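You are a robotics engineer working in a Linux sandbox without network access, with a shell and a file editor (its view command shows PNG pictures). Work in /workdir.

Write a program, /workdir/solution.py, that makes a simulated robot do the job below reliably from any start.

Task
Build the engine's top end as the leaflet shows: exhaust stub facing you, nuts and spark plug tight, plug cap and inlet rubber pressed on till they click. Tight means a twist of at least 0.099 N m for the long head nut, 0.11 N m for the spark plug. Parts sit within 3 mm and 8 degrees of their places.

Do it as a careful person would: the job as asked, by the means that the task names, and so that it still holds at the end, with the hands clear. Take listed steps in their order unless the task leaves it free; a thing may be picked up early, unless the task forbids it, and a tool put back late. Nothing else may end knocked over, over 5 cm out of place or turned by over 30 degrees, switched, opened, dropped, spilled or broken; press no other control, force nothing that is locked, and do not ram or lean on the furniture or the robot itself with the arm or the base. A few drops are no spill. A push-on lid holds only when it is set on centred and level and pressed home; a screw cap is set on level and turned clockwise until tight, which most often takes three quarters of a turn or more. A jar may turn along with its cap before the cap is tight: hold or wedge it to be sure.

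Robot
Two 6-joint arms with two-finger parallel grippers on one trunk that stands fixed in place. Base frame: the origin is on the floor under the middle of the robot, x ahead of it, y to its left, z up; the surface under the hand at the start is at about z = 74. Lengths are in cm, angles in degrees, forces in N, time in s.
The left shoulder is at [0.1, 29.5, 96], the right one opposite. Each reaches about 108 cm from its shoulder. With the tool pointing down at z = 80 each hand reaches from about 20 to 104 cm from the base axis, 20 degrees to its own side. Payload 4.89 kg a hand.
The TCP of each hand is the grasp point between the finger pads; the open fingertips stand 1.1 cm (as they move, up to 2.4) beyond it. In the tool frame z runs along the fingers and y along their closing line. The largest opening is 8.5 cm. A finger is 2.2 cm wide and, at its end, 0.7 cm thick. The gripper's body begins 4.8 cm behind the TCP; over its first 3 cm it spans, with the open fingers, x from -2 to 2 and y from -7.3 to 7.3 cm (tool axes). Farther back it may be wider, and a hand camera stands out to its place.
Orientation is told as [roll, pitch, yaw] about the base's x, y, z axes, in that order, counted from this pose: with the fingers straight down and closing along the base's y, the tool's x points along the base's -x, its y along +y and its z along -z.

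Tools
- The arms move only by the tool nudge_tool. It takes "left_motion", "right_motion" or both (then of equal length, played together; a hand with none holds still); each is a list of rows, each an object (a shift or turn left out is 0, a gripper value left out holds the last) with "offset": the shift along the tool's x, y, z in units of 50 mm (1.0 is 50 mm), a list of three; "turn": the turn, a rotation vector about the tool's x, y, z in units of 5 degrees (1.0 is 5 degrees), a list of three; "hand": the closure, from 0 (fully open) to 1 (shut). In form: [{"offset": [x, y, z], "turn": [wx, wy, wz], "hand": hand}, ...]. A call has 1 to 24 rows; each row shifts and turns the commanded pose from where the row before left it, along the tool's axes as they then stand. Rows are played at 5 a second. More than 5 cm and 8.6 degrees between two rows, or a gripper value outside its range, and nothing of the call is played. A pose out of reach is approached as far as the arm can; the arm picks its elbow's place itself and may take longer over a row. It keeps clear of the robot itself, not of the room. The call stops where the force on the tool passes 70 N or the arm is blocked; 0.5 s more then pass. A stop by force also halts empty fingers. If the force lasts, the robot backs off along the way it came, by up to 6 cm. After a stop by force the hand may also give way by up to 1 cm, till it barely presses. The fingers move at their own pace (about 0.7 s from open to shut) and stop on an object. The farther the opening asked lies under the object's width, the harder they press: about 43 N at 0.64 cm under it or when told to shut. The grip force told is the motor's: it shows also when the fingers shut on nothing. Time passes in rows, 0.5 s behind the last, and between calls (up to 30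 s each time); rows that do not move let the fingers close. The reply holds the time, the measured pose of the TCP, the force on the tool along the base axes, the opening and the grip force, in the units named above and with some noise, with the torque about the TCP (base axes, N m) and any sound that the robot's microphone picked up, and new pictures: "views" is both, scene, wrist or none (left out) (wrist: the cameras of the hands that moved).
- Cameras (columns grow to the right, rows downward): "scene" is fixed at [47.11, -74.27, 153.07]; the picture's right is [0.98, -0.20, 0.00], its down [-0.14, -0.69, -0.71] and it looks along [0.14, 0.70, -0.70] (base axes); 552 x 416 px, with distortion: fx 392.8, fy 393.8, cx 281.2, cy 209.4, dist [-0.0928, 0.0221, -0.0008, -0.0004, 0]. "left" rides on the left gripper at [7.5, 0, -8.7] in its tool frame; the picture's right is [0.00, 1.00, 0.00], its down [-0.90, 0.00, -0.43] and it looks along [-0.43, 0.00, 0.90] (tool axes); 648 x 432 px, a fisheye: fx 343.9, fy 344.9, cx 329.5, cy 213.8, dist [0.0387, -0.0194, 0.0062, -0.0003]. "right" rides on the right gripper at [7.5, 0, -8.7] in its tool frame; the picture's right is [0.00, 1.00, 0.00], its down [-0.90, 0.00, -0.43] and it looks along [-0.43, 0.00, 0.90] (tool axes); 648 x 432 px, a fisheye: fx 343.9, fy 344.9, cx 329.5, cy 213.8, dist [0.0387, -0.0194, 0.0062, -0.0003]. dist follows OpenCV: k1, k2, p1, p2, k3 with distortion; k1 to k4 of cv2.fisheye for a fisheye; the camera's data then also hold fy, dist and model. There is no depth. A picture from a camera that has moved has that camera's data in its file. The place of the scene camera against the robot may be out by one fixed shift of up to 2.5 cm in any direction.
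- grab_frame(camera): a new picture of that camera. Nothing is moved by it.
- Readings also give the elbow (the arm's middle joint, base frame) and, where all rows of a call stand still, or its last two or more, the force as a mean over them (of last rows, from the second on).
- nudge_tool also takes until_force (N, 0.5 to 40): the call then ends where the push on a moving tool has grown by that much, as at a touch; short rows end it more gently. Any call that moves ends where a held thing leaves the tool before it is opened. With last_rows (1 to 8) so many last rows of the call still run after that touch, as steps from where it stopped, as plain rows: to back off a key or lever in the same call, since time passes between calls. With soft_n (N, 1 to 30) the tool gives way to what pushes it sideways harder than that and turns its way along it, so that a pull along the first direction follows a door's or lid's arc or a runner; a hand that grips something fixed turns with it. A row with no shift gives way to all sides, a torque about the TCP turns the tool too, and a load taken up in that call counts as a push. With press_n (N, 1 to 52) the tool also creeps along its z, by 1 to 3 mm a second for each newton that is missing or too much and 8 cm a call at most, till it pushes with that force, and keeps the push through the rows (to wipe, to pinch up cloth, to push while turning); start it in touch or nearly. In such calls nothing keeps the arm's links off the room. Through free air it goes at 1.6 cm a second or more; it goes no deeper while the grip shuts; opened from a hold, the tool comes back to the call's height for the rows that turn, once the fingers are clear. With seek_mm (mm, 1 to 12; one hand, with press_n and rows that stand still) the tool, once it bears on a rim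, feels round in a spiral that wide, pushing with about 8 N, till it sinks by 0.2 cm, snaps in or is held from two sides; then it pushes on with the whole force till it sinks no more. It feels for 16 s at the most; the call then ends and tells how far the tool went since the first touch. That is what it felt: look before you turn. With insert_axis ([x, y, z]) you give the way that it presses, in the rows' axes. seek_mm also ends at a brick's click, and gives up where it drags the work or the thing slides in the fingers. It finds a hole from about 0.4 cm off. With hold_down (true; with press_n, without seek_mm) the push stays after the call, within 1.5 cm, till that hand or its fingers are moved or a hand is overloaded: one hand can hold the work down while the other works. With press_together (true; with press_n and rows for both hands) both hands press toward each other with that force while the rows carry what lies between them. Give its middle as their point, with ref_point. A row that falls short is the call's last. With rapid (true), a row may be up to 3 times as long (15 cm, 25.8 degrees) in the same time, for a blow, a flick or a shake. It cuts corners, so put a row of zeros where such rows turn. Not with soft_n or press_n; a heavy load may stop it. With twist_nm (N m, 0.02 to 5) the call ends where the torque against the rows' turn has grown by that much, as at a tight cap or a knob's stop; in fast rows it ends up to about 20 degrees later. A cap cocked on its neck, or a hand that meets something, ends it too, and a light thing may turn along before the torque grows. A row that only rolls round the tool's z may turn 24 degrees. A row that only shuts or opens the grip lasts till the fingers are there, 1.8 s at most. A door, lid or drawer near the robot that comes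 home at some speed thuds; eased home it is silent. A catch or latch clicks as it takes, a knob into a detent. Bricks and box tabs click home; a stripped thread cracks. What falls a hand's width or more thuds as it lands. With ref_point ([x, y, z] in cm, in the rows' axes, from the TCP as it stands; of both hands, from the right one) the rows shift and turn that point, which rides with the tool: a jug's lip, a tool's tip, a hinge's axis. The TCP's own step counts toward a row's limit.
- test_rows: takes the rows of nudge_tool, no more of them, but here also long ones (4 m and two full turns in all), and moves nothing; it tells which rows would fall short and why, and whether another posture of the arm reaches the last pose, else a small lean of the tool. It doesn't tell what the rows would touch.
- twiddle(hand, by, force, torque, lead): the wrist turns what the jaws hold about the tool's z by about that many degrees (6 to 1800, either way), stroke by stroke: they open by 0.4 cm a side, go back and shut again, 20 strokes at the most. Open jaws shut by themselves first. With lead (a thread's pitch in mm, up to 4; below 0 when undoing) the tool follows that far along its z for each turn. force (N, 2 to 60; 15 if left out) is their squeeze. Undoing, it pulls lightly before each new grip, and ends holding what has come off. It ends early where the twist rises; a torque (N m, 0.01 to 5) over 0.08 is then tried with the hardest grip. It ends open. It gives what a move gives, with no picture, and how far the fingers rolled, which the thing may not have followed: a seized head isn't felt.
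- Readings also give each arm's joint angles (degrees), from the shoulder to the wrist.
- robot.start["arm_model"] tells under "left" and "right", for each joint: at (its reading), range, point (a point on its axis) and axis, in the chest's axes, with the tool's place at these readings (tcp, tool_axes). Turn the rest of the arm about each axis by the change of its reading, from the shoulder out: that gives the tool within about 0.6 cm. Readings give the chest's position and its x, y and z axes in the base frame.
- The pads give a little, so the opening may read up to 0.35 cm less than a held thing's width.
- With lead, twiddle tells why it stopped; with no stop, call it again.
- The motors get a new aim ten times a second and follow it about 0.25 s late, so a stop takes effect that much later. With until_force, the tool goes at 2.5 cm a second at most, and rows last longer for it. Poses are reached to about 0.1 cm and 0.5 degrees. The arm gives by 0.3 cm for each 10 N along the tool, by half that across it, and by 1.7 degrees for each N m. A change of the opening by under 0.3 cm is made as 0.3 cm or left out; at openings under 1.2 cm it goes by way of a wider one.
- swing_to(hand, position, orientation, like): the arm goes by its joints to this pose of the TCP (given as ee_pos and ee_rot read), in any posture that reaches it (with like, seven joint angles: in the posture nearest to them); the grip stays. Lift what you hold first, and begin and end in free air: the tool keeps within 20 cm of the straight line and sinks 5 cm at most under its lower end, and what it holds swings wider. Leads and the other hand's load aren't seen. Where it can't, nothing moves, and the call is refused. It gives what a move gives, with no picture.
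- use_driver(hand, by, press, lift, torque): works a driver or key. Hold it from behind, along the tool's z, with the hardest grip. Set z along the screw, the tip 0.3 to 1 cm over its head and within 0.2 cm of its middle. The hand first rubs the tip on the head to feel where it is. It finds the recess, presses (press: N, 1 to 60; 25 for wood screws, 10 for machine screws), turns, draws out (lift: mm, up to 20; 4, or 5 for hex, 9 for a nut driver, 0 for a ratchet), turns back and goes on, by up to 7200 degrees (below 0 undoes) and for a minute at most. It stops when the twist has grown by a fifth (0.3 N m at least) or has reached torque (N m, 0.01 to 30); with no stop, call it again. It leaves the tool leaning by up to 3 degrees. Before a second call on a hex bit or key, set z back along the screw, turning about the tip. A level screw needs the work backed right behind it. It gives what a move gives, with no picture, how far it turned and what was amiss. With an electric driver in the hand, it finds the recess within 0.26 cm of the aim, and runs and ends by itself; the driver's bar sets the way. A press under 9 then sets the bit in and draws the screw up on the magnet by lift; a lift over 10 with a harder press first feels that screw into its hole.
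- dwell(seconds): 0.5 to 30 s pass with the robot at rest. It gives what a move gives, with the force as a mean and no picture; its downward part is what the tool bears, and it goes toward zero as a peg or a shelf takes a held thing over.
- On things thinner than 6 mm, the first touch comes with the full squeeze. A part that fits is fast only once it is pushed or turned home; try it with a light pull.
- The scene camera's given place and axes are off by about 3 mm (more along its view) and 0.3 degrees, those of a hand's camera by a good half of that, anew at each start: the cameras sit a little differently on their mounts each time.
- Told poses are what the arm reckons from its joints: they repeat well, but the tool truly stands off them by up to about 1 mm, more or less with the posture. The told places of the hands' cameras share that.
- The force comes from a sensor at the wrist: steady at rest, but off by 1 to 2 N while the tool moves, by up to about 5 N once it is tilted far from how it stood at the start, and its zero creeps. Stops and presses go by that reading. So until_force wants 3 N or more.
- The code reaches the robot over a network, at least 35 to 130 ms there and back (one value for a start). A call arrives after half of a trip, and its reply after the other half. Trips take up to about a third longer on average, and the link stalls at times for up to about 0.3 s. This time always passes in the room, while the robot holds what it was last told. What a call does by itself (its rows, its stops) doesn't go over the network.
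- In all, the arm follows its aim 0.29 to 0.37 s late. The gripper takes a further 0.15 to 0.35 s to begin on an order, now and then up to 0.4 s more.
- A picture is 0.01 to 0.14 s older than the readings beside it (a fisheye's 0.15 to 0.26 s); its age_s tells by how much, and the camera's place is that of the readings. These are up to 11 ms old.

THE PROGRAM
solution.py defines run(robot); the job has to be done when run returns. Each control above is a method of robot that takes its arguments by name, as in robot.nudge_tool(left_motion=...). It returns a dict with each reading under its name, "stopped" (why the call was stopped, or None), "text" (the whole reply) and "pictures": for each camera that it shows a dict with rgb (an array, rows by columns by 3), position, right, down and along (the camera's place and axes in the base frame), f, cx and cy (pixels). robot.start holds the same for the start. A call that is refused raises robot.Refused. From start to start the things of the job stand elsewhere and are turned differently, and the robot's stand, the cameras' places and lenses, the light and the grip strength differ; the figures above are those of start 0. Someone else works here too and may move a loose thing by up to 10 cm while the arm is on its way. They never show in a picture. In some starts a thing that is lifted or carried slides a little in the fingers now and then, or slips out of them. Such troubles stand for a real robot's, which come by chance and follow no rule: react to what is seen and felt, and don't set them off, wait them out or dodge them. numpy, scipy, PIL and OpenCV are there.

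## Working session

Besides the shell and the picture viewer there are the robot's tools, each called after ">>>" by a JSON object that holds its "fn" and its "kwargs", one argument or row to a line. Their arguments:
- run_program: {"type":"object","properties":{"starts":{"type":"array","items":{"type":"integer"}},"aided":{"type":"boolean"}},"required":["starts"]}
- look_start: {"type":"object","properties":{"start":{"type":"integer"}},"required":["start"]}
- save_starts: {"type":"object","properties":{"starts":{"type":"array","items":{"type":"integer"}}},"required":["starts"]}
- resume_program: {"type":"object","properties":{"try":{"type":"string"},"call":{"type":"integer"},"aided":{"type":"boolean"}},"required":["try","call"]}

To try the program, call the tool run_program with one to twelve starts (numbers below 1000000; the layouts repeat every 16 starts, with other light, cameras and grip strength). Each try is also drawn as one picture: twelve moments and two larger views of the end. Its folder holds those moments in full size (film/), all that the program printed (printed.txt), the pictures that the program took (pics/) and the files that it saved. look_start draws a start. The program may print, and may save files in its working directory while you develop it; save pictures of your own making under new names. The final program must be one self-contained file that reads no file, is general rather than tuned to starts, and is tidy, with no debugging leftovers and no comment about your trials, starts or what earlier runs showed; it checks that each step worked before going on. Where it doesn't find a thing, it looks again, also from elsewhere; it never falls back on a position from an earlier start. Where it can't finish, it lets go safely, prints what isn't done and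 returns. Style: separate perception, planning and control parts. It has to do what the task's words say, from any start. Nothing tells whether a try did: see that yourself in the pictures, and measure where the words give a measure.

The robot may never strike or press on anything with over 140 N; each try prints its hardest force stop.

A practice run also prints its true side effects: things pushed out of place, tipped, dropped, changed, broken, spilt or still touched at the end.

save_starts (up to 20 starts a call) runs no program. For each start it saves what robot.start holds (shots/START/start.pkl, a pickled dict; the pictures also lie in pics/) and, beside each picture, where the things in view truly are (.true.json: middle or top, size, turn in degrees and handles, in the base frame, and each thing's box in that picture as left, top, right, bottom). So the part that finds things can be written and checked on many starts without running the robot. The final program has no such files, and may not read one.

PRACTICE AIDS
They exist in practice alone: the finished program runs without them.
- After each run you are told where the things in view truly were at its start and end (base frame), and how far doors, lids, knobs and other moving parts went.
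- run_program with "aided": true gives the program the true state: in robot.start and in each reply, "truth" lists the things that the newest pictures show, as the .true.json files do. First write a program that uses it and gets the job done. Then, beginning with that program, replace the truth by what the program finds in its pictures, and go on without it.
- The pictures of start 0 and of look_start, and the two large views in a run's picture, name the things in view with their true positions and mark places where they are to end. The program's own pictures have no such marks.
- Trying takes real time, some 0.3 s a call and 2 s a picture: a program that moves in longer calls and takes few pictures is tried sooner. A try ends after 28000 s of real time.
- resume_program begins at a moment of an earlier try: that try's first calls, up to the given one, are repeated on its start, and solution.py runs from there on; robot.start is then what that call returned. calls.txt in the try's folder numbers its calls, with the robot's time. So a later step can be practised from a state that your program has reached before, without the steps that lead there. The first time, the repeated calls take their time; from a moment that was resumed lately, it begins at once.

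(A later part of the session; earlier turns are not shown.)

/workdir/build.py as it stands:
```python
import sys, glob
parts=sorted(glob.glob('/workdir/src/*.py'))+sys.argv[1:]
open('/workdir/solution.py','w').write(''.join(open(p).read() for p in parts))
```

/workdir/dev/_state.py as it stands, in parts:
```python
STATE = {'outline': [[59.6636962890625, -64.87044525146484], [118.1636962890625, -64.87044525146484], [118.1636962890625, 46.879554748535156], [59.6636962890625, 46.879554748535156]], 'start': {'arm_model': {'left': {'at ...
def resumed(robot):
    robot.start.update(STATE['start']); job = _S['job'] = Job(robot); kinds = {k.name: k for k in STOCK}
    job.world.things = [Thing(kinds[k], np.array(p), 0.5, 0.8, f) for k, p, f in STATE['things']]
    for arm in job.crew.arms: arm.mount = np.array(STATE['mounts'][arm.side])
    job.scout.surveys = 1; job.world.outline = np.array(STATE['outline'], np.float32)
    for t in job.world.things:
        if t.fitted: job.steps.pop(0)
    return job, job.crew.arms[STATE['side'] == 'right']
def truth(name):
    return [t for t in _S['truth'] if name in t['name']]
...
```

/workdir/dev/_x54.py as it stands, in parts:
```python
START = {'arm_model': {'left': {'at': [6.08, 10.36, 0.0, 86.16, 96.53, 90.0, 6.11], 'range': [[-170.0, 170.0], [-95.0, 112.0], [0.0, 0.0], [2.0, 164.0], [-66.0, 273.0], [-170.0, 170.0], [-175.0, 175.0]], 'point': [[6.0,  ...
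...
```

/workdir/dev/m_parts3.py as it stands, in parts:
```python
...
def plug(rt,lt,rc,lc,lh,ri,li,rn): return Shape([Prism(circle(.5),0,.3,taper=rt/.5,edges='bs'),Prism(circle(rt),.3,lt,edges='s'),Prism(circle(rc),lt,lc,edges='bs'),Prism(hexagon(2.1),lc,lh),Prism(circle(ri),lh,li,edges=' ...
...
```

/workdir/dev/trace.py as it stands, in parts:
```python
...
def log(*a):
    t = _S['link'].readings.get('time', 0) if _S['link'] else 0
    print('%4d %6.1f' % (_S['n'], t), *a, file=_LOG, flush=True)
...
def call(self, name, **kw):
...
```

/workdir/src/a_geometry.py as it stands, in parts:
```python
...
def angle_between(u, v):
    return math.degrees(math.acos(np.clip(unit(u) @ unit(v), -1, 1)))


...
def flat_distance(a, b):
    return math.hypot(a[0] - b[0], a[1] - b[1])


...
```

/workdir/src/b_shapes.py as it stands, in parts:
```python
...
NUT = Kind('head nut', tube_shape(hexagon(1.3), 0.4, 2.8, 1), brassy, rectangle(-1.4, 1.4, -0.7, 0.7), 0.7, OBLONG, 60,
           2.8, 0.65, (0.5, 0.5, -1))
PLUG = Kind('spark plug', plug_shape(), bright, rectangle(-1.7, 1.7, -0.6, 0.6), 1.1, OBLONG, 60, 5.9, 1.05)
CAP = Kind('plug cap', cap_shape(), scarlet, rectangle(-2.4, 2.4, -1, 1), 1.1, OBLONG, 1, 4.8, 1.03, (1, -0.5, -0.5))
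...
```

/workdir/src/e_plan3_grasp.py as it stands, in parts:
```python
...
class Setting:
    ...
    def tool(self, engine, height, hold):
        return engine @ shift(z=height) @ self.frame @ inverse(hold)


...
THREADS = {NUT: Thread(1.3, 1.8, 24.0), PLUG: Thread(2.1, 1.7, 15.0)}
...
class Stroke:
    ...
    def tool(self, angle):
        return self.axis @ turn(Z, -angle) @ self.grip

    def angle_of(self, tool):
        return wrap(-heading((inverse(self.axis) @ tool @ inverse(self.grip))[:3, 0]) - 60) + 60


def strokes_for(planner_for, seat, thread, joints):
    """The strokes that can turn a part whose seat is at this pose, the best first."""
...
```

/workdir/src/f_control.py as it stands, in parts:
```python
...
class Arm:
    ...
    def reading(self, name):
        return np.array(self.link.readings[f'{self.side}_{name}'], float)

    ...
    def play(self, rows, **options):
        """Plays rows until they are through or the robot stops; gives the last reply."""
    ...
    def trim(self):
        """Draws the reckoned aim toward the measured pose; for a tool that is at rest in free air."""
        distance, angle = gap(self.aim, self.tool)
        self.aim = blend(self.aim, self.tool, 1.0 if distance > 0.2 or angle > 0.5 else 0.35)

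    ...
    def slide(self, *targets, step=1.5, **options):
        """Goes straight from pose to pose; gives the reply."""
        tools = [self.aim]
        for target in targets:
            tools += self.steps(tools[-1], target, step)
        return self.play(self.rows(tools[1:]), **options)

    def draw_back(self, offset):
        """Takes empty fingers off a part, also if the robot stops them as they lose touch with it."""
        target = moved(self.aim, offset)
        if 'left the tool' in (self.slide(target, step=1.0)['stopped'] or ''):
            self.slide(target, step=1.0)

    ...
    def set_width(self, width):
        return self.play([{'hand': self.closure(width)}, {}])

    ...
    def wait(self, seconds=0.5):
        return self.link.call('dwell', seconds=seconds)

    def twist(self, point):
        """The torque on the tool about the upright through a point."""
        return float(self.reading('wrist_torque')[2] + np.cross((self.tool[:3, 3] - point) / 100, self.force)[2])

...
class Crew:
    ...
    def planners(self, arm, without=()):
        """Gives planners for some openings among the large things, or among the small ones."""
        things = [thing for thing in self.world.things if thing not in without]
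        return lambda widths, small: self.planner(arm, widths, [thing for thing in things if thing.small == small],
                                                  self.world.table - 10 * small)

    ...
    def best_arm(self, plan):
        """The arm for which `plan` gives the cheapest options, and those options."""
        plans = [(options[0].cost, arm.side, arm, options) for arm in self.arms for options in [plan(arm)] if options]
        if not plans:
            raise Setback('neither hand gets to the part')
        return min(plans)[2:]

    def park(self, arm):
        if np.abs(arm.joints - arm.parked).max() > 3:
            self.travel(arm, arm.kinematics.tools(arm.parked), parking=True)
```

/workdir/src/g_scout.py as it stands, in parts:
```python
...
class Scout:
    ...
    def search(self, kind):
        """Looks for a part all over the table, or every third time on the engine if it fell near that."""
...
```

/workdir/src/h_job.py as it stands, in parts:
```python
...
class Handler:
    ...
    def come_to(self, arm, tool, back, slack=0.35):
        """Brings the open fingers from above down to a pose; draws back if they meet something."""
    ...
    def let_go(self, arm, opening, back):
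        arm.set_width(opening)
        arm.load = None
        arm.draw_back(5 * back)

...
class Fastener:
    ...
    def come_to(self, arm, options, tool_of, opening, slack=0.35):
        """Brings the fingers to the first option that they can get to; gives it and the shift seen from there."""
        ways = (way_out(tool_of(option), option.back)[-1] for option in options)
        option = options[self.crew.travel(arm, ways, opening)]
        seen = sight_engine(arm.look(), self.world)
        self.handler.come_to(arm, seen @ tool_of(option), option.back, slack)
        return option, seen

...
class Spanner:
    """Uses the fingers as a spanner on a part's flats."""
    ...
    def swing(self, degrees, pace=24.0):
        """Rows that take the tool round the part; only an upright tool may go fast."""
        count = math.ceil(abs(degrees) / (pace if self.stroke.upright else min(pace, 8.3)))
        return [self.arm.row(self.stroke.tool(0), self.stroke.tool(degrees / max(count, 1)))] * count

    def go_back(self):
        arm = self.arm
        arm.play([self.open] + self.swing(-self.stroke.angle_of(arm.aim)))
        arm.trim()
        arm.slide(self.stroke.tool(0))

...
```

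```bash
cd /workdir; ls runs/039_start109 runs/039_start109/pics | head -20; grep -h "twist\|tightened\|====" runs/039_start109/log.txt | tail -62 | cut -c13-60 | tr '\n' ';'
```

```text
runs/039_start109:
calls.txt
film
film.png
log.txt
pics
printed.txt
solution.py
views.pkl

runs/039_start109/pics:
000_left.json
000_left.png
000_right.json
000_right.png
000_scene.json
000_scene.png
002_left.json
002_left.png
004_right.json
twist 0.018 w2.32;twist 0.048 w2.32;twist 0.016 w2.32;twist 0.039 w2.32;twist 0.036 w2.32;twist 0.033 w2.32;twist -0.031 w2.32;tightened False;   . l 16 {'twist_nm': 0.1} [ 83.88   3.51 100.7;twist 0.148 w3.40;twist 0.134 w2.39;twist 0.118 w2.39;twist 0.110 w2.39;twist 0.092 w2.39;twist 0.091 w2.39;twist 0.069 w2.39;twist 0.049 w2.39;twist 0.066 w2.39;twist 0.064 w2.39;twist 0.054 w2.39;twist 0.020 w2.39;twist 0.029 w2.39;twist 0.049 w2.39;twist -0.016 w2.39;twist 0.015 w2.39;twist -0.009 w2.39;twist 0.028 w2.39;tightened False;   . l 16 {'twist_nm': 0.1} [ 83.99   3.65 100.6;twist 0.107 w3.36;twist 0.122 w2.11;twist 0.109 w2.09;twist 0.109 w2.09;twist 0.055 w2.09;tightened False;   . l 16 {'twist_nm': 0.1} [ 84.12   3.73 100.6;twist 0.106 w3.32;twist 0.136 w2.09;twist 0.130 w2.09;twist 0.139 w2.09;twist 0.096 w2.09;tightened False;   . l 16 {'twist_nm': 0.1} [ 84.04   3.74 100.7;twist 0.129 w3.40;twist 0.120 w2.11;twist 0.131 w2.11;twist 0.124 w2.11;twist 0.120 w2.11;tightened False;   . l 16 {'twist_nm': 0.1} [ 84.06   3.72 100.6;twist 0.096 w3.40;twist 0.118 w2.09;twist 0.096 w2.09;twist 0.129 w2.09;twist 0.108 w2.09;tightened False;   . l 16 {'twist_nm': 0.1} [ 83.73   2.85 100.7;twist 0.074 w3.40;twist 0.308 w2.37;twist 0.319 w2.37;tightened True;==== plug cap (0.0, 0.0);
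```

```bash
cd /workdir; ls runs/039_start109/pics | grep -c true; grep -n "class Stroke" -A52 src/e_plan3_grasp.py; cat > dev/x55.py <<'E'

def run(robot):
    STATE['start'] = START
    job, arm = resumed(robot); arm = job.crew.arms[0]; F = job.fastener
    def yaw(arm, thing):
        job.crew.link.call('grab_frame', camera=arm.side)
        c = [t for t in truth('long head nut') if flat_distance(np.array(t['centre']), thing.middle) < 1]
        return c[0]['yaw'] if c else None
    try:
        arm.draw_back(4 * Z)
        nuts = [t for t in job.world.things if t.kind is NUT]
        for thing in (nuts[0], nuts[3]):
            thread = THREADS[NUT]
            arm, strokes = job.crew.best_arm(lambda arm: strokes_for(job.crew.planners(arm, [thing]), thing.pose, thread, arm.joints))
            stroke, seen = F.come_to(arm, strokes, lambda stroke: stroke.tool(0), thread.opening)
            sp = Spanner(arm, replace(stroke, axis=seen @ stroke.axis), thread)
            print('nut', thing.middle, 'yaw', yaw(arm, thing), 'sweep', stroke.sweep, 'upright', stroke.upright)
            arm.play(sp.swing(70, 8)); arm.wait(); slack = sp.twist(); arm.set_width(0); arm.wait()
            out = []
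            for k in range(18):
                arm.play(sp.swing(-4)); out.append('%.2f(w%.2f%s)' % (sp.twist() - slack, arm.width, ' %s' % yaw(arm, thing) if k % 3 == 2 else ''))
            print(' undo', ' '.join(out))
            job.handler.let_go(arm, thread.opening, Z); print(' yaw', yaw(arm, thing))
    except Exception: print(traceback.format_exc()[-900:])
E
cat dev/_s205.py dev/x55.py > dev/_x54.py; python3 build.py dev/trace.py dev/_state.py dev/_x54.py
```

```text
0
364:class Stroke:
365-    """The way of the fingers clockwise round a screwed part, by `sweep`."""
366-    axis: np.ndarray  # the part's frame at the stroke's start
367-    grip: np.ndarray  # the tool in that frame
368-    sweep: float
369-    cost: float
370-    back = Z
371-
372-    @property
373-    def upright(self):
374-        return self.grip[2, 2] < -0.999
375-
376-    def tool(self, angle):
377-        return self.axis @ turn(Z, -angle) @ self.grip
378-
379-    def angle_of(self, tool):
380-        return wrap(-heading((inverse(self.axis) @ tool @ inverse(self.grip))[:3, 0]) - 60) + 60
381-
382-
383-def strokes_for(planner_for, seat, thread, joints):
384-    """The strokes that can turn a part whose seat is at this pose, the best first."""
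385-    options = [Stroke(seat @ turn(Z, start), pinch(shift(z=thread.height + 0.8), lean, 0.8, thread.flats), sweep,
386-                      0.3 * (lean != 0) + abs(lean) / 40 + (120 - sweep) / 60)
387-               for lean in both_ways((0, 8, 14, 22, 30)) for sweep in (120, 90, 60) for start in range(0, 360, 15)]
388-    ways = [[stroke.tool(share * (stroke.sweep + 8)) for share in np.linspace(1, 0, 9)] + way_out(stroke.tool(0), Z)[3:]
389-            for stroke in options]
390-    rooms, postures = rooms_along(planner_for((thread.flats, thread.opening), False), ways)
391-    return sorted((replace(stroke, cost=stroke.cost + 2 * max(0, 0.4 - room.min()) + 1.5 * max(map(strain, posture[:9]))
392-                           + Planner.length(joints, posture[-1]) / 1000)
393-                   for stroke, room, posture in zip(options, rooms, postures) if room.min() > 0), key=lambda stroke: stroke.cost)
394-
395-
396-def load_spheres(kind, hold):
397-    """Spheres in the tool frame that cover a held part."""
398-    low, high = kind.shape.box
399-    radius = min(0.7, kind.height / 2 + 0.2)
400-    spans = [np.linspace(a + 0.5 * radius, b - 0.5 * radius, math.ceil((b - a) / 2.4) + 1) for a, b in zip(low, high)]
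401-    points = apply(hold, list(itertools.product(*spans)))
402-    return np.c_[points, np.full(len(points), radius)]
```

>>> {"fn": "resume_program", "kwargs": {
  "try": "040_start205",
  "call": 1203,
  "aided": true
}}

```text
start 205: the program ran to its end; ended at 2694 s after 79 calls; force stops 0; side effects: none; picture: runs/051_start205/film.png
truly, at the start (base frame, cm): green base gasket middle [94.9, 20.2, 75.8], turned -68.0 degrees; copper head gasket middle [89.8, 33.2, 75.8], turned -68.0 degrees; cylinder barrel middle [68.8, 11.2, 77.4], turned 84.0 degrees; cylinder head middle [72.1, 30.3, 75.3], turned 112.0 degrees; dowel sleeve middle [64.6, -42.0, 75.7], turned -167.0 degrees; dowel sleeve middle [81.7, -15.1, 74.8], turned 34.0 degrees; head washer middle [75.1, -24.2, 75.8], turned -92.0 degrees; head washer middle [74.9, -29.6, 75.8], turned -92.0 degrees; head washer middle [74.7, -35.1, 75.8], turned -92.0 degrees; head washer middle [74.5, -40.6, 75.8], turned -92.0 degrees; long head nut middle [74.0, -5.3, 74.6], turned 22.0 degrees; long head nut middle [94.8, -7.6, 74.6], turned -126.0 degrees; long head nut middle [78.3, -44.6, 75.5], turned -89.0 degrees; long head nut middle [90.3, -34.9, 75.5], turned -42.0 degrees; spark plug middle [84.8, -34.3, 75.9], turned -2.0 degrees; red plug cap middle [75.6, -14.7, 75.0], turned 136.0 degrees
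truly, at the end (base frame, cm): green base gasket middle [84.5, 2.9, 87.9], turned 0.0 degrees; cylinder barrel middle [83.3, 3.0, 91.4], turned -90.0 degrees; cylinder head middle [84.4, 3.0, 96.3], turned -90.0 degrees; head washer middle [87.4, 0.1, 96.3], turned 90.0 degrees; head washer middle [87.4, 5.8, 96.3], turned 74.0 degrees; head washer middle [81.6, 0.0, 96.3], turned 91.0 degrees; head washer middle [81.6, 5.8, 96.3], turned 88.0 degrees; long head nut middle [87.4, 5.9, 97.8], turned -103.0 degrees; long head nut middle [81.6, 5.9, 97.8], turned -28.0 degrees; long head nut middle [87.4, 0.1, 97.8], turned -102.0 degrees; long head nut middle [81.6, 0.1, 97.8], turned -59.0 degrees; spark plug middle [84.4, 3.0, 99.3], turned -92.0 degrees; red plug cap middle [84.4, 3.0, 101.5], turned -131.0 degrees; inlet rubber middle [84.5, -6.8, 87.5], turned 151.0 degrees; leaflet middle [117.9, -2.3, 87.3], turned -89.0 degrees; gasket rest middle [92.3, 26.7, 74.8], turned -68.0 degrees
nut [81.49  5.93 97.79] yaw -90.0 sweep 90 upright False
 undo 0.06(w1.36) -0.01(w1.32) -0.07(w1.27 -88.0) -0.05(w1.27) -0.04(w1.27) -0.07(w1.27 -76.0) -0.08(w1.27) -0.10(w1.27) -0.07(w1.27 -64.0) -0.07(w1.27) -0.11(w1.27) -0.07(w1.27 -52.0) -0.07(w1.27) -0.08(w1.27) -0.08(w1.27 -40.0) -0.10(w1.27) -0.08(w1.27) -0.07(w1.27 -28.0)
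 yaw -28.0
nut [81.48  0.03 97.8 ] yaw -101.0 sweep 90 upright False
 undo -0.06(w1.48) -0.02(w1.48) -0.02(w1.44 -101.0) 0.06(w1.44) 0.10(w1.40) 0.16(w1.36 -101.0) 0.09(w1.32) -0.06(w1.32) -0.10(w1.32 -96.0) -0.03(w1.32) -0.02(w1.32) 0.05(w1.32 -83.0) 0.08(w1.32) 0.08(w1.32) 0.12(w1.32 -71.0) 0.13(w1.32) 0.12(w1.32) 0.14(w1.32 -59.0)
 yaw -59.0
```

```bash
cd /workdir; python3 - <<'E'
s=open('dev/x55.py').read()
a=s.index("            arm.play(sp.swing(70, 8))"); b=s.index("            job.handler.let_go")
s=s[:a]+'''            arm.wait(1.0); slack = sp.twist(); print(' lean %.0f slack %.3f' % (angle_between(arm.tool[:3, 2], -Z), slack)); arm.set_width(0); arm.wait()
            for sense, n in ((3, 22), (-3, 14)):
                for k in range(n):
                    arm.play(sp.swing(sense)); t0 = sp.twist() - slack; arm.wait(1.0)
                    print(' %5.1f %.2f rest %.2f w%.2f g%.0f yaw %s F%s' % (sp.stroke.angle_of(arm.tool), t0, sp.twist() - slack, arm.width, arm.reading('grasp_force'), yaw(arm, thing), arm.force))
'''+s[b:]
s=s.replace("(nuts[0], nuts[3])","(nuts[0],)")
open('dev/x55.py','w').write(s)
E
cat dev/_s205.py dev/x55.py > dev/_x54.py; python3 build.py dev/trace.py dev/_state.py dev/_x54.py
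```

```text
(no output)
```

>>> {"fn": "resume_program", "kwargs": {
  "try": "040_start205",
  "call": 1203,
  "aided": true
}}

```text
start 205: the program ran to its end; ended at 2722 s after 121 calls; force stops 0; side effects: none; picture: runs/052_start205/film.png
truly, at the start (base frame, cm): green base gasket middle [94.9, 20.2, 75.8], turned -68.0 degrees; copper head gasket middle [89.8, 33.2, 75.8], turned -68.0 degrees; cylinder barrel middle [68.8, 11.2, 77.4], turned 84.0 degrees; cylinder head middle [72.1, 30.3, 75.3], turned 112.0 degrees; dowel sleeve middle [64.6, -42.0, 75.7], turned -167.0 degrees; dowel sleeve middle [81.7, -15.1, 74.8], turned 34.0 degrees; head washer middle [75.1, -24.2, 75.8], turned -92.0 degrees; head washer middle [74.9, -29.6, 75.8], turned -92.0 degrees; head washer middle [74.7, -35.1, 75.8], turned -92.0 degrees; head washer middle [74.5, -40.6, 75.8], turned -92.0 degrees; long head nut middle [74.0, -5.3, 74.6], turned 22.0 degrees; long head nut middle [94.8, -7.6, 74.6], turned -126.0 degrees; long head nut middle [78.3, -44.6, 75.5], turned -89.0 degrees; long head nut middle [90.3, -34.9, 75.5], turned -42.0 degrees; spark plug middle [84.8, -34.3, 75.9], turned -2.0 degrees; red plug cap middle [75.6, -14.7, 75.0], turned 136.0 degrees
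truly, at the end (base frame, cm): green base gasket middle [84.5, 2.9, 87.9], turned 0.0 degrees; cylinder barrel middle [83.3, 3.0, 91.4], turned -90.0 degrees; cylinder head middle [84.4, 3.0, 96.3], turned -90.0 degrees; head washer middle [87.4, 5.8, 96.3], turned 74.0 degrees; head washer middle [81.6, 0.1, 96.3], turned 90.0 degrees; head washer middle [81.6, 5.9, 96.3], turned 86.0 degrees; long head nut middle [87.4, 5.9, 97.8], turned -103.0 degrees; long head nut middle [81.6, 5.9, 97.8], turned -106.0 degrees; long head nut middle [87.4, 0.1, 97.8], turned -102.0 degrees; long head nut middle [81.6, 0.1, 97.8], turned -101.0 degrees; spark plug middle [84.4, 3.0, 99.3], turned -92.0 degrees; red plug cap middle [84.4, 3.0, 101.5], turned -131.0 degrees; inlet rubber middle [84.5, -6.8, 87.5], turned 151.0 degrees; gasket rest middle [92.3, 26.7, 74.8], turned -68.0 degrees; leaflet middle [117.9, -2.3, 87.3], turned -89.0 degrees
nut [81.49  5.93 97.79] yaw -90.0 sweep 90 upright False
 lean 22 slack -0.060
   2.6 0.15 rest 0.07 w1.27 g35 yaw -92.0 F[-0.5  4.6  0.1]
   5.5 0.16 rest 0.07 w1.32 g35 yaw -94.0 F[-0.9  4.4  0.4]
   8.4 0.20 rest 0.10 w1.32 g35 yaw -97.0 F[-1.6  4.5  0.2]
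  11.6 0.26 rest 0.12 w1.32 g35 yaw -99.0 F[-0.4  4.4 -0.1]
  14.3 0.29 rest 0.17 w1.32 g35 yaw -101.0 F[-1.1  5.1 -0.6]
  17.4 0.33 rest 0.14 w1.32 g35 yaw -104.0 F[ 0.3  5.2 -0.5]
  20.5 0.31 rest 0.08 w1.36 g34 yaw -106.0 F[ 1.7  5.1 -0.9]
  23.1 0.29 rest 0.13 w1.36 g35 yaw -107.0 F[-1.   4.6 -0.4]
  26.3 0.32 rest 0.14 w1.40 g34 yaw -107.0 F[ 0.9  5.  -0.9]
  29.3 0.27 rest 0.12 w1.40 g35 yaw -108.0 F[ 1.9  7.2 -0.9]
  32.4 0.19 rest 0.08 w1.44 g35 yaw -108.0 F[2.1 6.3 0.2]
  35.4 0.26 rest 0.14 w1.44 g35 yaw -109.0 F[ 1.2  6.4 -0.3]
  38.4 0.29 rest 0.20 w1.48 g36 yaw -109.0 F[2.  5.5 0.1]
  41.4 0.24 rest 0.18 w1.48 g35 yaw -109.0 F[ 0.6  6.6 -0.6]
  44.1 0.21 rest 0.15 w1.48 g35 yaw -110.0 F[ 1.9  6.2 -0.5]
  47.3 0.18 rest 0.12 w1.48 g35 yaw -110.0 F[1.4 6.3 0.7]
  50.3 0.12 rest 0.10 w1.48 g35 yaw -110.0 F[3.5 4.2 0.2]
  53.4 0.10 rest 0.08 w1.48 g35 yaw -110.0 F[ 3.2  5.1 -0.6]
  56.2 0.13 rest 0.10 w1.48 g35 yaw -110.0 F[2.9 5.9 0. ]
  59.7 0.08 rest 0.03 w1.48 g35 yaw -110.0 F[5.1 4.5 0.3]
  62.7 0.05 rest 0.03 w1.44 g34 yaw -110.0 F[1.  6.6 0. ]
  65.9 -0.02 rest -0.05 w1.44 g35 yaw -110.0 F[2.2 5.6 0.1]
  62.8 -0.23 rest -0.08 w1.44 g35 yaw -109.0 F[ 4.1  3.4 -0.2]
  59.7 -0.21 rest -0.10 w1.48 g35 yaw -108.0 F[ 3.9  4.1 -0.5]
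  56.8 -0.20 rest -0.08 w1.48 g34 yaw -108.0 F[ 5.4  3.7 -0.2]
  53.7 -0.20 rest -0.09 w1.48 g35 yaw -107.0 F[ 4.8  2.7 -0.1]
  50.8 -0.19 rest -0.07 w1.48 g35 yaw -107.0 F[3.1 2.9 0.5]
  47.7 -0.18 rest -0.07 w1.48 g35 yaw -107.0 F[6.  2.  0.6]
  44.8 -0.12 rest -0.03 w1.48 g35 yaw -106.0 F[ 3.9  5.  -0.6]
  41.7 -0.13 rest -0.06 w1.48 g35 yaw -106.0 F[ 6.1  2.  -0.2]
  38.7 -0.11 rest -0.08 w1.48 g34 yaw -106.0 F[ 4.5  4.8 -0.2]
  35.6 -0.02 rest 0.02 w1.48 g35 yaw -106.0 F[4.3 3.5 0.4]
  32.6 -0.08 rest -0.05 w1.44 g35 yaw -106.0 F[4.9 4.1 0.3]
  29.6 -0.03 rest -0.00 w1.44 g35 yaw -106.0 F[5.7 4.6 0. ]
  26.8 0.00 rest 0.05 w1.40 g35 yaw -106.0 F[4.1 4.4 0.3]
  23.7 0.03 rest 0.06 w1.40 g34 yaw -106.0 F[ 3.2  4.3 -0.3]
 yaw -106.0
```

```bash
cd /workdir; cat > dev/x56.py <<'E'

def run(robot):
    STATE['start'] = START
    job, arm = resumed(robot); F = job.fastener
    job.world.things = [t for t in job.world.things if t.kind is not CAP]
    def yaw(arm, thing):
        job.crew.link.call('grab_frame', camera=arm.side)
        c = [t for t in truth('long head nut' if thing.kind is NUT else 'spark plug') if flat_distance(np.array(t['centre']), thing.middle) < 1]
        return c[0]['yaw'] if c else None
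    try:
        right = job.crew.arms[1]; right.draw_back(6 * Z); job.crew.park(right)
        nuts = [t for t in job.world.things if t.kind is NUT]; plug = [t for t in job.world.things if t.kind is PLUG]
        for thing in (plug[0], nuts[3]):
            thread = THREADS[thing.kind]; arm = job.crew.arms[0]
            strokes = strokes_for(job.crew.planners(arm, [thing]), thing.pose, thread, arm.joints)
            stroke, seen = F.come_to(arm, strokes, lambda stroke: stroke.tool(0), thread.opening)
            sp = Spanner(arm, replace(stroke, axis=seen @ stroke.axis), thread)
            y = yaw(arm, thing); print(thing.kind.name, 'yaw', y, 'sweep', stroke.sweep, 'lean %.0f' % angle_between(arm.tool[:3, 2], -Z))
            arm.play(sp.swing(stroke.sweep, 8)); arm.set_width(0); arm.play(sp.swing(-stroke.sweep, 8)); print(' undone to', yaw(arm, thing), 'w', arm.width)
            arm.set_width(thread.opening); arm.trim(); arm.slide(sp.stroke.tool(0)); arm.wait(1.0); slack = sp.twist()
            out = []
            for k in range(8):
                arm.play(sp.swing(10, 4)); out.append('%.2f' % (sp.twist() - slack))
            print(' open jaws:', ' '.join(out)); sp.go_back(); arm.wait(1.0); print(' slack %.2f %.2f' % (slack, sp.twist()))
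            arm.set_width(0); arm.wait()
            for k in range(int(stroke.sweep + 8) // 4):
                arm.play(sp.swing(4)); t0 = sp.twist() - slack
                print(' %5.1f %.2f w%.2f yaw %s F%s %s' % (sp.stroke.angle_of(arm.tool), t0, arm.width, yaw(arm, thing) if k % 2 or t0 > 0.12 else '', arm.force, 'CRACK' * ('crack' in arm.link.readings['text'])))
            job.handler.let_go(arm, thread.opening, Z); print(' yaw', yaw(arm, thing))
    except Exception: print(traceback.format_exc()[-900:])
E
cat dev/_s205.py dev/x56.py > dev/_x54.py; python3 build.py dev/trace.py dev/_state.py dev/_x54.py
```

```text
(no output)
```

>>> {"fn": "resume_program", "kwargs": {
  "try": "040_start205",
  "call": 1190,
  "aided": true
}}

```text
start 205: the program ran to its end; ended at 2733 s after 147 calls; force stops 0; side effects: plug cap is still touched; picture: runs/053_start205/film.png
truly, at the start (base frame, cm): green base gasket middle [94.9, 20.2, 75.8], turned -68.0 degrees; copper head gasket middle [89.8, 33.2, 75.8], turned -68.0 degrees; cylinder barrel middle [68.8, 11.2, 77.4], turned 84.0 degrees; cylinder head middle [72.1, 30.3, 75.3], turned 112.0 degrees; dowel sleeve middle [64.6, -42.0, 75.7], turned -167.0 degrees; dowel sleeve middle [81.7, -15.1, 74.8], turned 34.0 degrees; head washer middle [75.1, -24.2, 75.8], turned -92.0 degrees; head washer middle [74.9, -29.6, 75.8], turned -92.0 degrees; head washer middle [74.7, -35.1, 75.8], turned -92.0 degrees; head washer middle [74.5, -40.6, 75.8], turned -92.0 degrees; long head nut middle [74.0, -5.3, 74.6], turned 22.0 degrees; long head nut middle [94.8, -7.6, 74.6], turned -126.0 degrees; long head nut middle [78.3, -44.6, 75.5], turned -89.0 degrees; long head nut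 middle [90.3, -34.9, 75.5], turned -42.0 degrees; spark plug middle [84.8, -34.3, 75.9], turned -2.0 degrees; red plug cap middle [75.6, -14.7, 75.0], turned 136.0 degrees
truly, at the end (base frame, cm): green base gasket middle [84.5, 2.9, 87.9], turned 0.0 degrees; cylinder barrel middle [83.3, 3.0, 91.4], turned -90.0 degrees; cylinder head middle [84.5, 3.0, 96.3], turned -90.0 degrees; head washer middle [87.4, 0.1, 96.3], turned 90.0 degrees; head washer middle [87.4, 5.8, 96.3], turned 74.0 degrees; head washer middle [81.6, 0.1, 96.3], turned 88.0 degrees; head washer middle [81.6, 5.9, 96.3], turned 88.0 degrees; long head nut middle [87.4, 5.9, 97.8], turned -103.0 degrees; long head nut middle [81.6, 5.9, 97.8], turned -90.0 degrees; long head nut middle [87.4, 0.1, 97.8], turned -102.0 degrees; long head nut middle [81.6, 0.1, 97.8], turned -105.0 degrees; spark plug middle [84.5, 3.0, 99.3], turned -92.0 degrees; red plug cap middle [44.4, -46.3, 110.0], turned -71.0 degrees; inlet rubber middle [84.5, -6.8, 87.5], turned 151.0 degrees; gasket rest middle [92.3, 26.7, 74.8], turned -68.0 degrees; leaflet middle [117.9, -2.3, 87.3], turned -89.0 degrees
 30
 undone to 16.0 w 2.11
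 open jaws: 0.00 0.00 -0.04 -0.05 -0.11 -0.10 -0.03 -0.13
 slack -0.03 0.02
   3.9 0.06 w2.08 yaw  F[-3.4  3.5 -0.7] 
   7.8 0.04 w2.08 yaw 7.0 F[-5.1  3.6 -1. ] 
  12.0 0.04 w2.08 yaw  F[-3.3  3.2 -1.5] 
  16.1 0.01 w2.08 yaw -1.0 F[-4.   3.5 -0.5] 
  19.7 0.07 w2.08 yaw  F[-4.6  4.6 -0.6] 
  24.1 0.01 w2.08 yaw -9.0 F[-2.2  4.1 -1.2] 
  28.1 0.03 w2.08 yaw  F[-4.8  3.9 -2. ] 
  32.1 0.02 w2.08 yaw -17.0 F[-3.4  3.1 -1.2] 
  36.0 -0.02 w2.08 yaw  F[-2.8  6.5 -1.3] 
  39.8 -0.03 w2.08 yaw -24.0 F[-3.1  4.2 -1.3] 
  43.9 -0.01 w2.08 yaw  F[-3.5  6.1 -0.7] 
  47.8 -0.03 w2.08 yaw -33.0 F[-3.3  7.2 -0.4] 
  51.9 -0.01 w2.08 yaw  F[-2.7  4.9 -0.6] 
  55.9 -0.03 w2.08 yaw -41.0 F[-4.3  5.9 -1. ] 
  59.8 -0.02 w2.08 yaw  F[-3.   6.3 -0.2] 
  63.7 -0.06 w2.08 yaw -48.0 F[-3.5  5.9 -1.2] 
  67.7 -0.05 w2.08 yaw  F[-3.4  6.9 -0.3] 
  72.1 -0.00 w2.08 yaw -57.0 F[-3.9  6.9 -0.9] 
  75.8 -0.04 w2.08 yaw  F[-4.2  6.6 -0.6] 
  79.9 0.05 w2.08 yaw -65.0 F[-3.2  6.   0.1] 
  83.9 0.01 w2.08 yaw  F[-3.5  5.8 -0.1] 
  87.9 0.10 w2.08 yaw -73.0 F[-4.   5.8 -1. ] 
  91.6 0.07 w2.08 yaw  F[-3.4  6.9 -0.8] 
  95.7 0.15 w2.08 yaw -80.0 F[-4.4  6.3 -0.6] 
  99.4 0.18 w2.08 yaw -84.0 F[-1.9  4.4 -0.2] 
 103.3 0.22 w2.08 yaw -88.0 F[-2.2  5.3 -0.1] 
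 107.4 0.39 w2.08 yaw -92.0 F[-1.7  4.7 -0.3] 
 110.7 0.80 w2.16 yaw -92.0 F[-2.6  4.5  0.6] 
 114.5 0.75 w2.23 yaw -92.0 F[-0.6  3.2  0. ] 
 119.0 0.73 w2.28 yaw -92.0 F[ 0.9  2.7 -0.8] 
 122.8 0.60 w2.33 yaw -92.0 F[-0.1  0.2  0.1] 
 127.1 0.57 w2.35 yaw -92.0 F[2.4 0.1 0.5] 
 yaw -92.0
head nut yaw -101.0 sweep 60 lean 22
 undone to -61.0 w 1.32
 open jaws: -0.00 -0.01 -0.01 -0.00 -0.07 -0.08 -0.02 -0.02
 slack -0.02 0.02
   3.5 0.02 w1.32 yaw  F[-0.6  4.7 -1.2] 
   7.5 0.02 w1.32 yaw -67.0 F[-1.6  4.8 -0.8] 
  11.8 -0.00 w1.32 yaw  F[-1.2  4.8 -0.6] 
  15.6 0.04 w1.32 yaw -75.0 F[-0.8  4.5  0. ] 
  19.6 0.04 w1.32 yaw  F[-1.1  5.4 -0.6] 
  23.6 0.08 w1.32 yaw -83.0 F[-1.2  4.7  0. ] 
  27.4 0.11 w1.32 yaw  F[-1.2  4.   0. ] 
  31.0 0.10 w1.32 yaw -90.0 F[-0.1  4.1 -0.3] 
  35.3 0.19 w1.32 yaw -94.0 F[-2.4  7.1 -0.3] 
  39.2 0.25 w1.32 yaw -97.0 F[-4.   6.  -0.1] 
  43.0 0.21 w1.32 yaw -100.0 F[-3.8  6.8 -0.5] 
  47.1 0.28 w1.36 yaw -103.0 F[-3.9  7.6  0.1] 
  51.1 0.17 w1.40 yaw -104.0 F[ 0.   7.9 -0.1] 
  55.1 0.23 w1.40 yaw -104.0 F[-0.7  6.8 -0.8] 
  59.1 0.17 w1.44 yaw -105.0 F[ 0.8  5.5 -1.4] 
  62.9 0.13 w1.48 yaw -105.0 F[ 2.1  6.6 -0.3] 
  67.4 0.14 w1.48 yaw -105.0 F[ 1.5  6.4 -0.2] 
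 yaw -105.0
```

```bash
cd /workdir; cat > dev/t_tight.py <<'E'
import glob,re,sys,numpy as np
rows=[]
for f in sorted(glob.glob('/workdir/runs/%s*/log.txt'%sys.argv[1])):
    kind=None; seq=[]
    for l in open(f):
        if '====' in l: kind=l.split('====')[1].split('(')[0].strip()
        m=re.search(r' twist (-?[\d.]+) w([\d.]+)',l)
        if m: seq.append((float(m.group(1)),float(m.group(2))))
        if 'tightened' in l:
            t=np.array([a for a,b in seq[1:]])-seq[0][0]; w=np.array([b for a,b in seq[1:]]); seq=[]
            rows.append((f.split('/')[-2],kind,'True' in l,t,w))
print(len(rows),sum(r[2] for r in rows))
for run,kind,ok,t,w in rows:
    rise=(w-np.minimum.accumulate(w)).max()
    if not ok and (rise>0.07 or t.max()>0.16): print('F',run,kind,'rise %.2f'%rise,t.round(2).tolist(),w.tolist())
T=[r for r in rows if r[2]]
for k in ('head nut','spark plug'):
    R=[r for r in T if r[1]==k]
    print(k,len(R),'steps',np.bincount([len(r[3]) for r in R]),'last twist pct',np.percentile([r[3][-1] for r in R],[0,10,50,90,100]).round(2),
      'rise',np.percentile([(r[4]-np.minimum.accumulate(r[4])).max() for r in R],[10,50,90]).round(2), 'falses',sum(1 for r in rows if r[1]==k and not r[2]))
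if len(sys.argv)>2:
    for run,kind,ok,t,w in T: print(run,kind,t.round(2).tolist(),w.tolist())
E
python3 dev/t_tight.py '03[4-9]'
```

```text
368 173
head nut 139 steps [ 0  0 60  6  7  7  3  9 18 12  5  6  1  2  1  1  0  1] last twist pct [0.15 0.19 0.25 0.34 0.43] rise [0.   0.   0.04] falses 178
spark plug 34 steps [ 0  0 24  4  0  1  2  3] last twist pct [0.16 0.17 0.19 0.7  0.92] rise [0.   0.   0.03] falses 17
```

```bash
cd /workdir; python3 dev/t_tight.py '03[89]' all | grep "plug" | cut -c1-150; python3 dev/t_tight.py '039' all | grep "nut" | cut -c1-200 | head -50
```

```text
spark plug 23 steps [ 0  0 18  1  0  0  2  2] last twist pct [0.17 0.18 0.19 0.24 0.92] rise [0. 0. 0.] falses 12
038_start33 spark plug [0.15, 0.19] [2.32, 2.32]
038_start34 spark plug [0.17, 0.11, 0.05, -0.07, -0.06, 0.19, 0.2] [2.36, 2.31, 2.28, 2.19, 2.12, 2.12, 2.12]
038_start36 spark plug [0.07, -0.01, -0.05, 0.13, 0.17, 0.2] [2.31, 2.24, 2.13, 2.13, 2.13, 2.13]
038_start37 spark plug [0.19, 0.21] [2.32, 2.32]
038_start40 spark plug [0.19, 0.18] [2.37, 2.37]
038_start41 spark plug [0.16, 0.18] [2.38, 2.38]
038_start44 spark plug [0.16, 0.21] [2.12, 2.12]
038_start48 spark plug [0.17, 0.2] [2.32, 2.32]
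038_start50 spark plug [0.07, 0.01, -0.07, 0.0, 0.14, 0.15, 0.2] [2.37, 2.27, 2.24, 2.12, 2.12, 2.12, 2.08]
038_start51 spark plug [0.16, 0.19] [2.12, 2.12]
038_start54 spark plug [0.14, 0.18, 0.19] [2.16, 2.12, 2.12]
039_start101 spark plug [0.54, 0.92] [2.11, 2.16]
039_start103 spark plug [0.16, 0.18] [2.11, 2.11]
039_start105 spark plug [0.15, 0.17] [2.11, 2.11]
039_start106 spark plug [0.2, 0.18] [2.41, 2.41]
039_start107 spark plug [0.18, 0.21] [2.31, 2.31]
039_start108 spark plug [0.15, 0.18] [2.3, 2.3]
039_start109 spark plug [0.23, 0.24] [2.37, 2.37]
039_start110 spark plug [0.16, 0.19] [2.11, 2.11]
039_start111 spark plug [0.17, 0.17] [2.11, 2.11]
039_start96 spark plug [0.18, 0.45] [2.39, 2.39]
039_start97 spark plug [0.07, -0.03, -0.04, 0.14, 0.17, 0.19] [2.33, 2.23, 2.11, 2.11, 2.11, 2.11]
039_start98 spark plug [0.17, 0.2] [2.38, 2.38]
head nut 48 steps [ 0  0 19  3  4  3  0  3  6  4  1  1  1  1  0  1  0  1] last twist pct [0.16 0.18 0.22 0.32 0.35] rise [0.   0.   0.04] falses 55
039_start101 head nut [0.19, 0.2] [1.36, 1.36]
039_start101 head nut [0.12, 0.12, 0.12, 0.14, 0.12, 0.15, 0.22] [1.27, 1.27, 1.27, 1.27, 1.32, 1.32, 1.32]
039_start101 head nut [0.07, 0.03, -0.01, 0.1, 0.06, 0.07, 0.08, 0.1, 0.05, 0.11, 0.11, 0.14, 0.11, 0.14, 0.1, 0.18, 0.16] [1.27, 1.27, 1.27, 1.27, 1.27, 1.27, 1.27, 1.27, 1.27, 1.27, 1.27, 1.27, 1.27
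039_start101 head nut [0.16, 0.14, 0.09, 0.06, 0.06, 0.03, -0.01, -0.05, -0.02, 0.21, 0.34] [1.48, 1.48, 1.48, 1.48, 1.48, 1.44, 1.4, 1.36, 1.32, 1.32, 1.32]
039_start103 head nut [0.24, 0.22] [1.47, 1.47]
039_start103 head nut [0.08, 0.16, 0.16, 0.19] [1.28, 1.28, 1.28, 1.28]
039_start103 head nut [0.11, 0.07, 0.05, -0.0, -0.04, -0.08, -0.06, 0.26, 0.32] [1.47, 1.47, 1.47, 1.44, 1.41, 1.34, 1.31, 1.31, 1.34]
039_start103 head nut [0.18, 0.21] [1.31, 1.31]
039_start105 head nut [0.04, 0.0, -0.04, -0.09, -0.12, 0.16, 0.22] [1.47, 1.43, 1.43, 1.41, 1.32, 1.28, 1.32]
039_start105 head nut [0.17, 0.18] [1.41, 1.41]
039_start105 head nut [0.21, 0.24] [1.32, 1.32]
039_start105 head nut [0.19, 0.24] [1.36, 1.36]
039_start106 head nut [0.14, 0.16, 0.22] [1.48, 1.48, 1.48]
039_start106 head nut [0.11, 0.2, 0.22] [1.48, 1.48, 1.48]
039_start106 head nut [0.11, 0.1, 0.05, 0.01, -0.03, -0.09, 0.19, 0.35] [1.48, 1.48, 1.44, 1.4, 1.4, 1.33, 1.3, 1.33]
039_start106 head nut [0.2, 0.22] [1.33, 1.33]
039_start107 head nut [0.2, 0.21] [1.49, 1.49]
039_start107 head nut [0.15, 0.16, 0.13, 0.09, 0.05, -0.01, -0.04, -0.06, -0.13, 0.03, 0.21, 0.24] [1.49, 1.49, 1.49, 1.49, 1.49, 1.45, 1.45, 1.39, 1.35, 1.29, 1.29, 1.29]
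039_start107 head nut [0.08, 0.03, -0.01, -0.06, -0.11, -0.08, 0.23, 0.33] [1.49, 1.49, 1.45, 1.39, 1.35, 1.32, 1.32, 1.32]
039_start107 head nut [0.24, 0.29] [1.45, 1.45]
039_start108 head nut [0.15, 0.17] [1.48, 1.48]
039_start108 head nut [0.17, 0.24] [1.48, 1.48]
039_start108 head nut [0.06, 0.01, -0.01, -0.06, -0.09, -0.07, 0.23, 0.31] [1.48, 1.48, 1.44, 1.4, 1.36, 1.33, 1.33, 1.33]
039_start108 head nut [0.25, 0.27] [1.4, 1.4]
039_start109 head nut [0.14, 0.16, 0.16, 0.21] [1.32, 1.32, 1.32, 1.32]
039_start109 head nut [0.03, -0.05, -0.08, 0.09, 0.29] [1.44, 1.4, 1.32, 1.27, 1.27]
039_start109 head nut [0.03, 0.09, 0.12, 0.16, 0.12, 0.04, -0.02, -0.04, -0.12, -0.18, -0.21, 0.04, 0.1, 0.17, 0.18] [1.48, 1.48, 1.48, 1.48, 1.48, 1.48, 1.48, 1.44, 1.4, 1.36, 1.32, 1.27, 1.32, 1.32,
039_start109 head nut [0.14, 0.09, 0.04, 0.02, -0.03, -0.11, -0.16, -0.05, 0.25, 0.24] [1.48, 1.48, 1.48, 1.44, 1.44, 1.4, 1.36, 1.32, 1.27, 1.32]
039_start110 head nut [0.07, 0.12, 0.14, 0.19] [1.29, 1.29, 1.29, 1.29]
039_start110 head nut [0.19, 0.26] [1.33, 1.33]
039_start110 head nut [0.29, 0.31] [1.41, 1.41]
039_start110 head nut [0.22, 0.19] [1.48, 1.48]
039_start111 head nut [0.23, 0.21] [1.44, 1.44]
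039_start111 head nut [0.14, 0.17, 0.14, 0.18] [1.48, 1.48, 1.48, 1.48]
039_start111 head nut [0.07, 0.04, 0.01, -0.03, -0.05, 0.22, 0.26] [1.48, 1.44, 1.4, 1.36, 1.32, 1.32, 1.32]
039_start111 head nut [0.12, 0.08, 0.03, -0.0, -0.03, -0.06, -0.04, 0.24, 0.32] [1.48, 1.48, 1.48, 1.44, 1.4, 1.36, 1.32, 1.32, 1.36]
039_start96 head nut [0.16, 0.26] [1.41, 1.41]
039_start96 head nut [0.11, 0.12, 0.11, 0.11, 0.06, 0.02, 0.0, -0.02, -0.05, -0.08, 0.14, 0.16, 0.21] [1.47, 1.47, 1.47, 1.47, 1.47, 1.47, 1.45, 1.41, 1.36, 1.32, 1.28, 1.32, 1.32]
039_start96 head nut [0.25, 0.27] [1.41, 1.41]
039_start96 head nut [0.09, 0.08, 0.04, 0.01, -0.04, -0.07, 0.03, 0.16, 0.19] [1.47, 1.47, 1.45, 1.45, 1.41, 1.36, 1.28, 1.32, 1.32]
039_start97 head nut [0.07, 0.1, 0.12, 0.16, 0.22] [1.27, 1.27, 1.27, 1.27, 1.33]
039_start97 head nut [0.22, 0.16] [1.49, 1.49]
039_start97 head nut [0.08, 0.06, 0.0, -0.04, -0.08, -0.11, -0.1, 0.25, 0.32] [1.49, 1.49, 1.49, 1.43, 1.4, 1.36, 1.33, 1.33, 1.33]
039_start97 head nut [0.09, 0.02, 0.01, -0.06, -0.1, -0.14, 0.1, 0.32] [1.49, 1.49, 1.43, 1.43, 1.4, 1.33, 1.27, 1.33]
039_start98 head nut [0.11, 0.14, 0.18] [1.48, 1.48, 1.48]
039_start98 head nut [-0.06, -0.1, 0.07, 0.21, 0.22] [1.4, 1.37, 1.3, 1.3, 1.3]
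039_start98 head nut [0.1, 0.04, -0.02, -0.04, -0.09, 0.01, 0.26, 0.32] [1.48, 1.44, 1.44, 1.4, 1.37, 1.3, 1.33, 1.33]
039_start98 head nut [0.13, 0.07, 0.03, 0.0, -0.06, -0.11, 0.08, 0.27] [1.48, 1.48, 1.44, 1.44, 1.4, 1.37, 1.3, 1.33]
```

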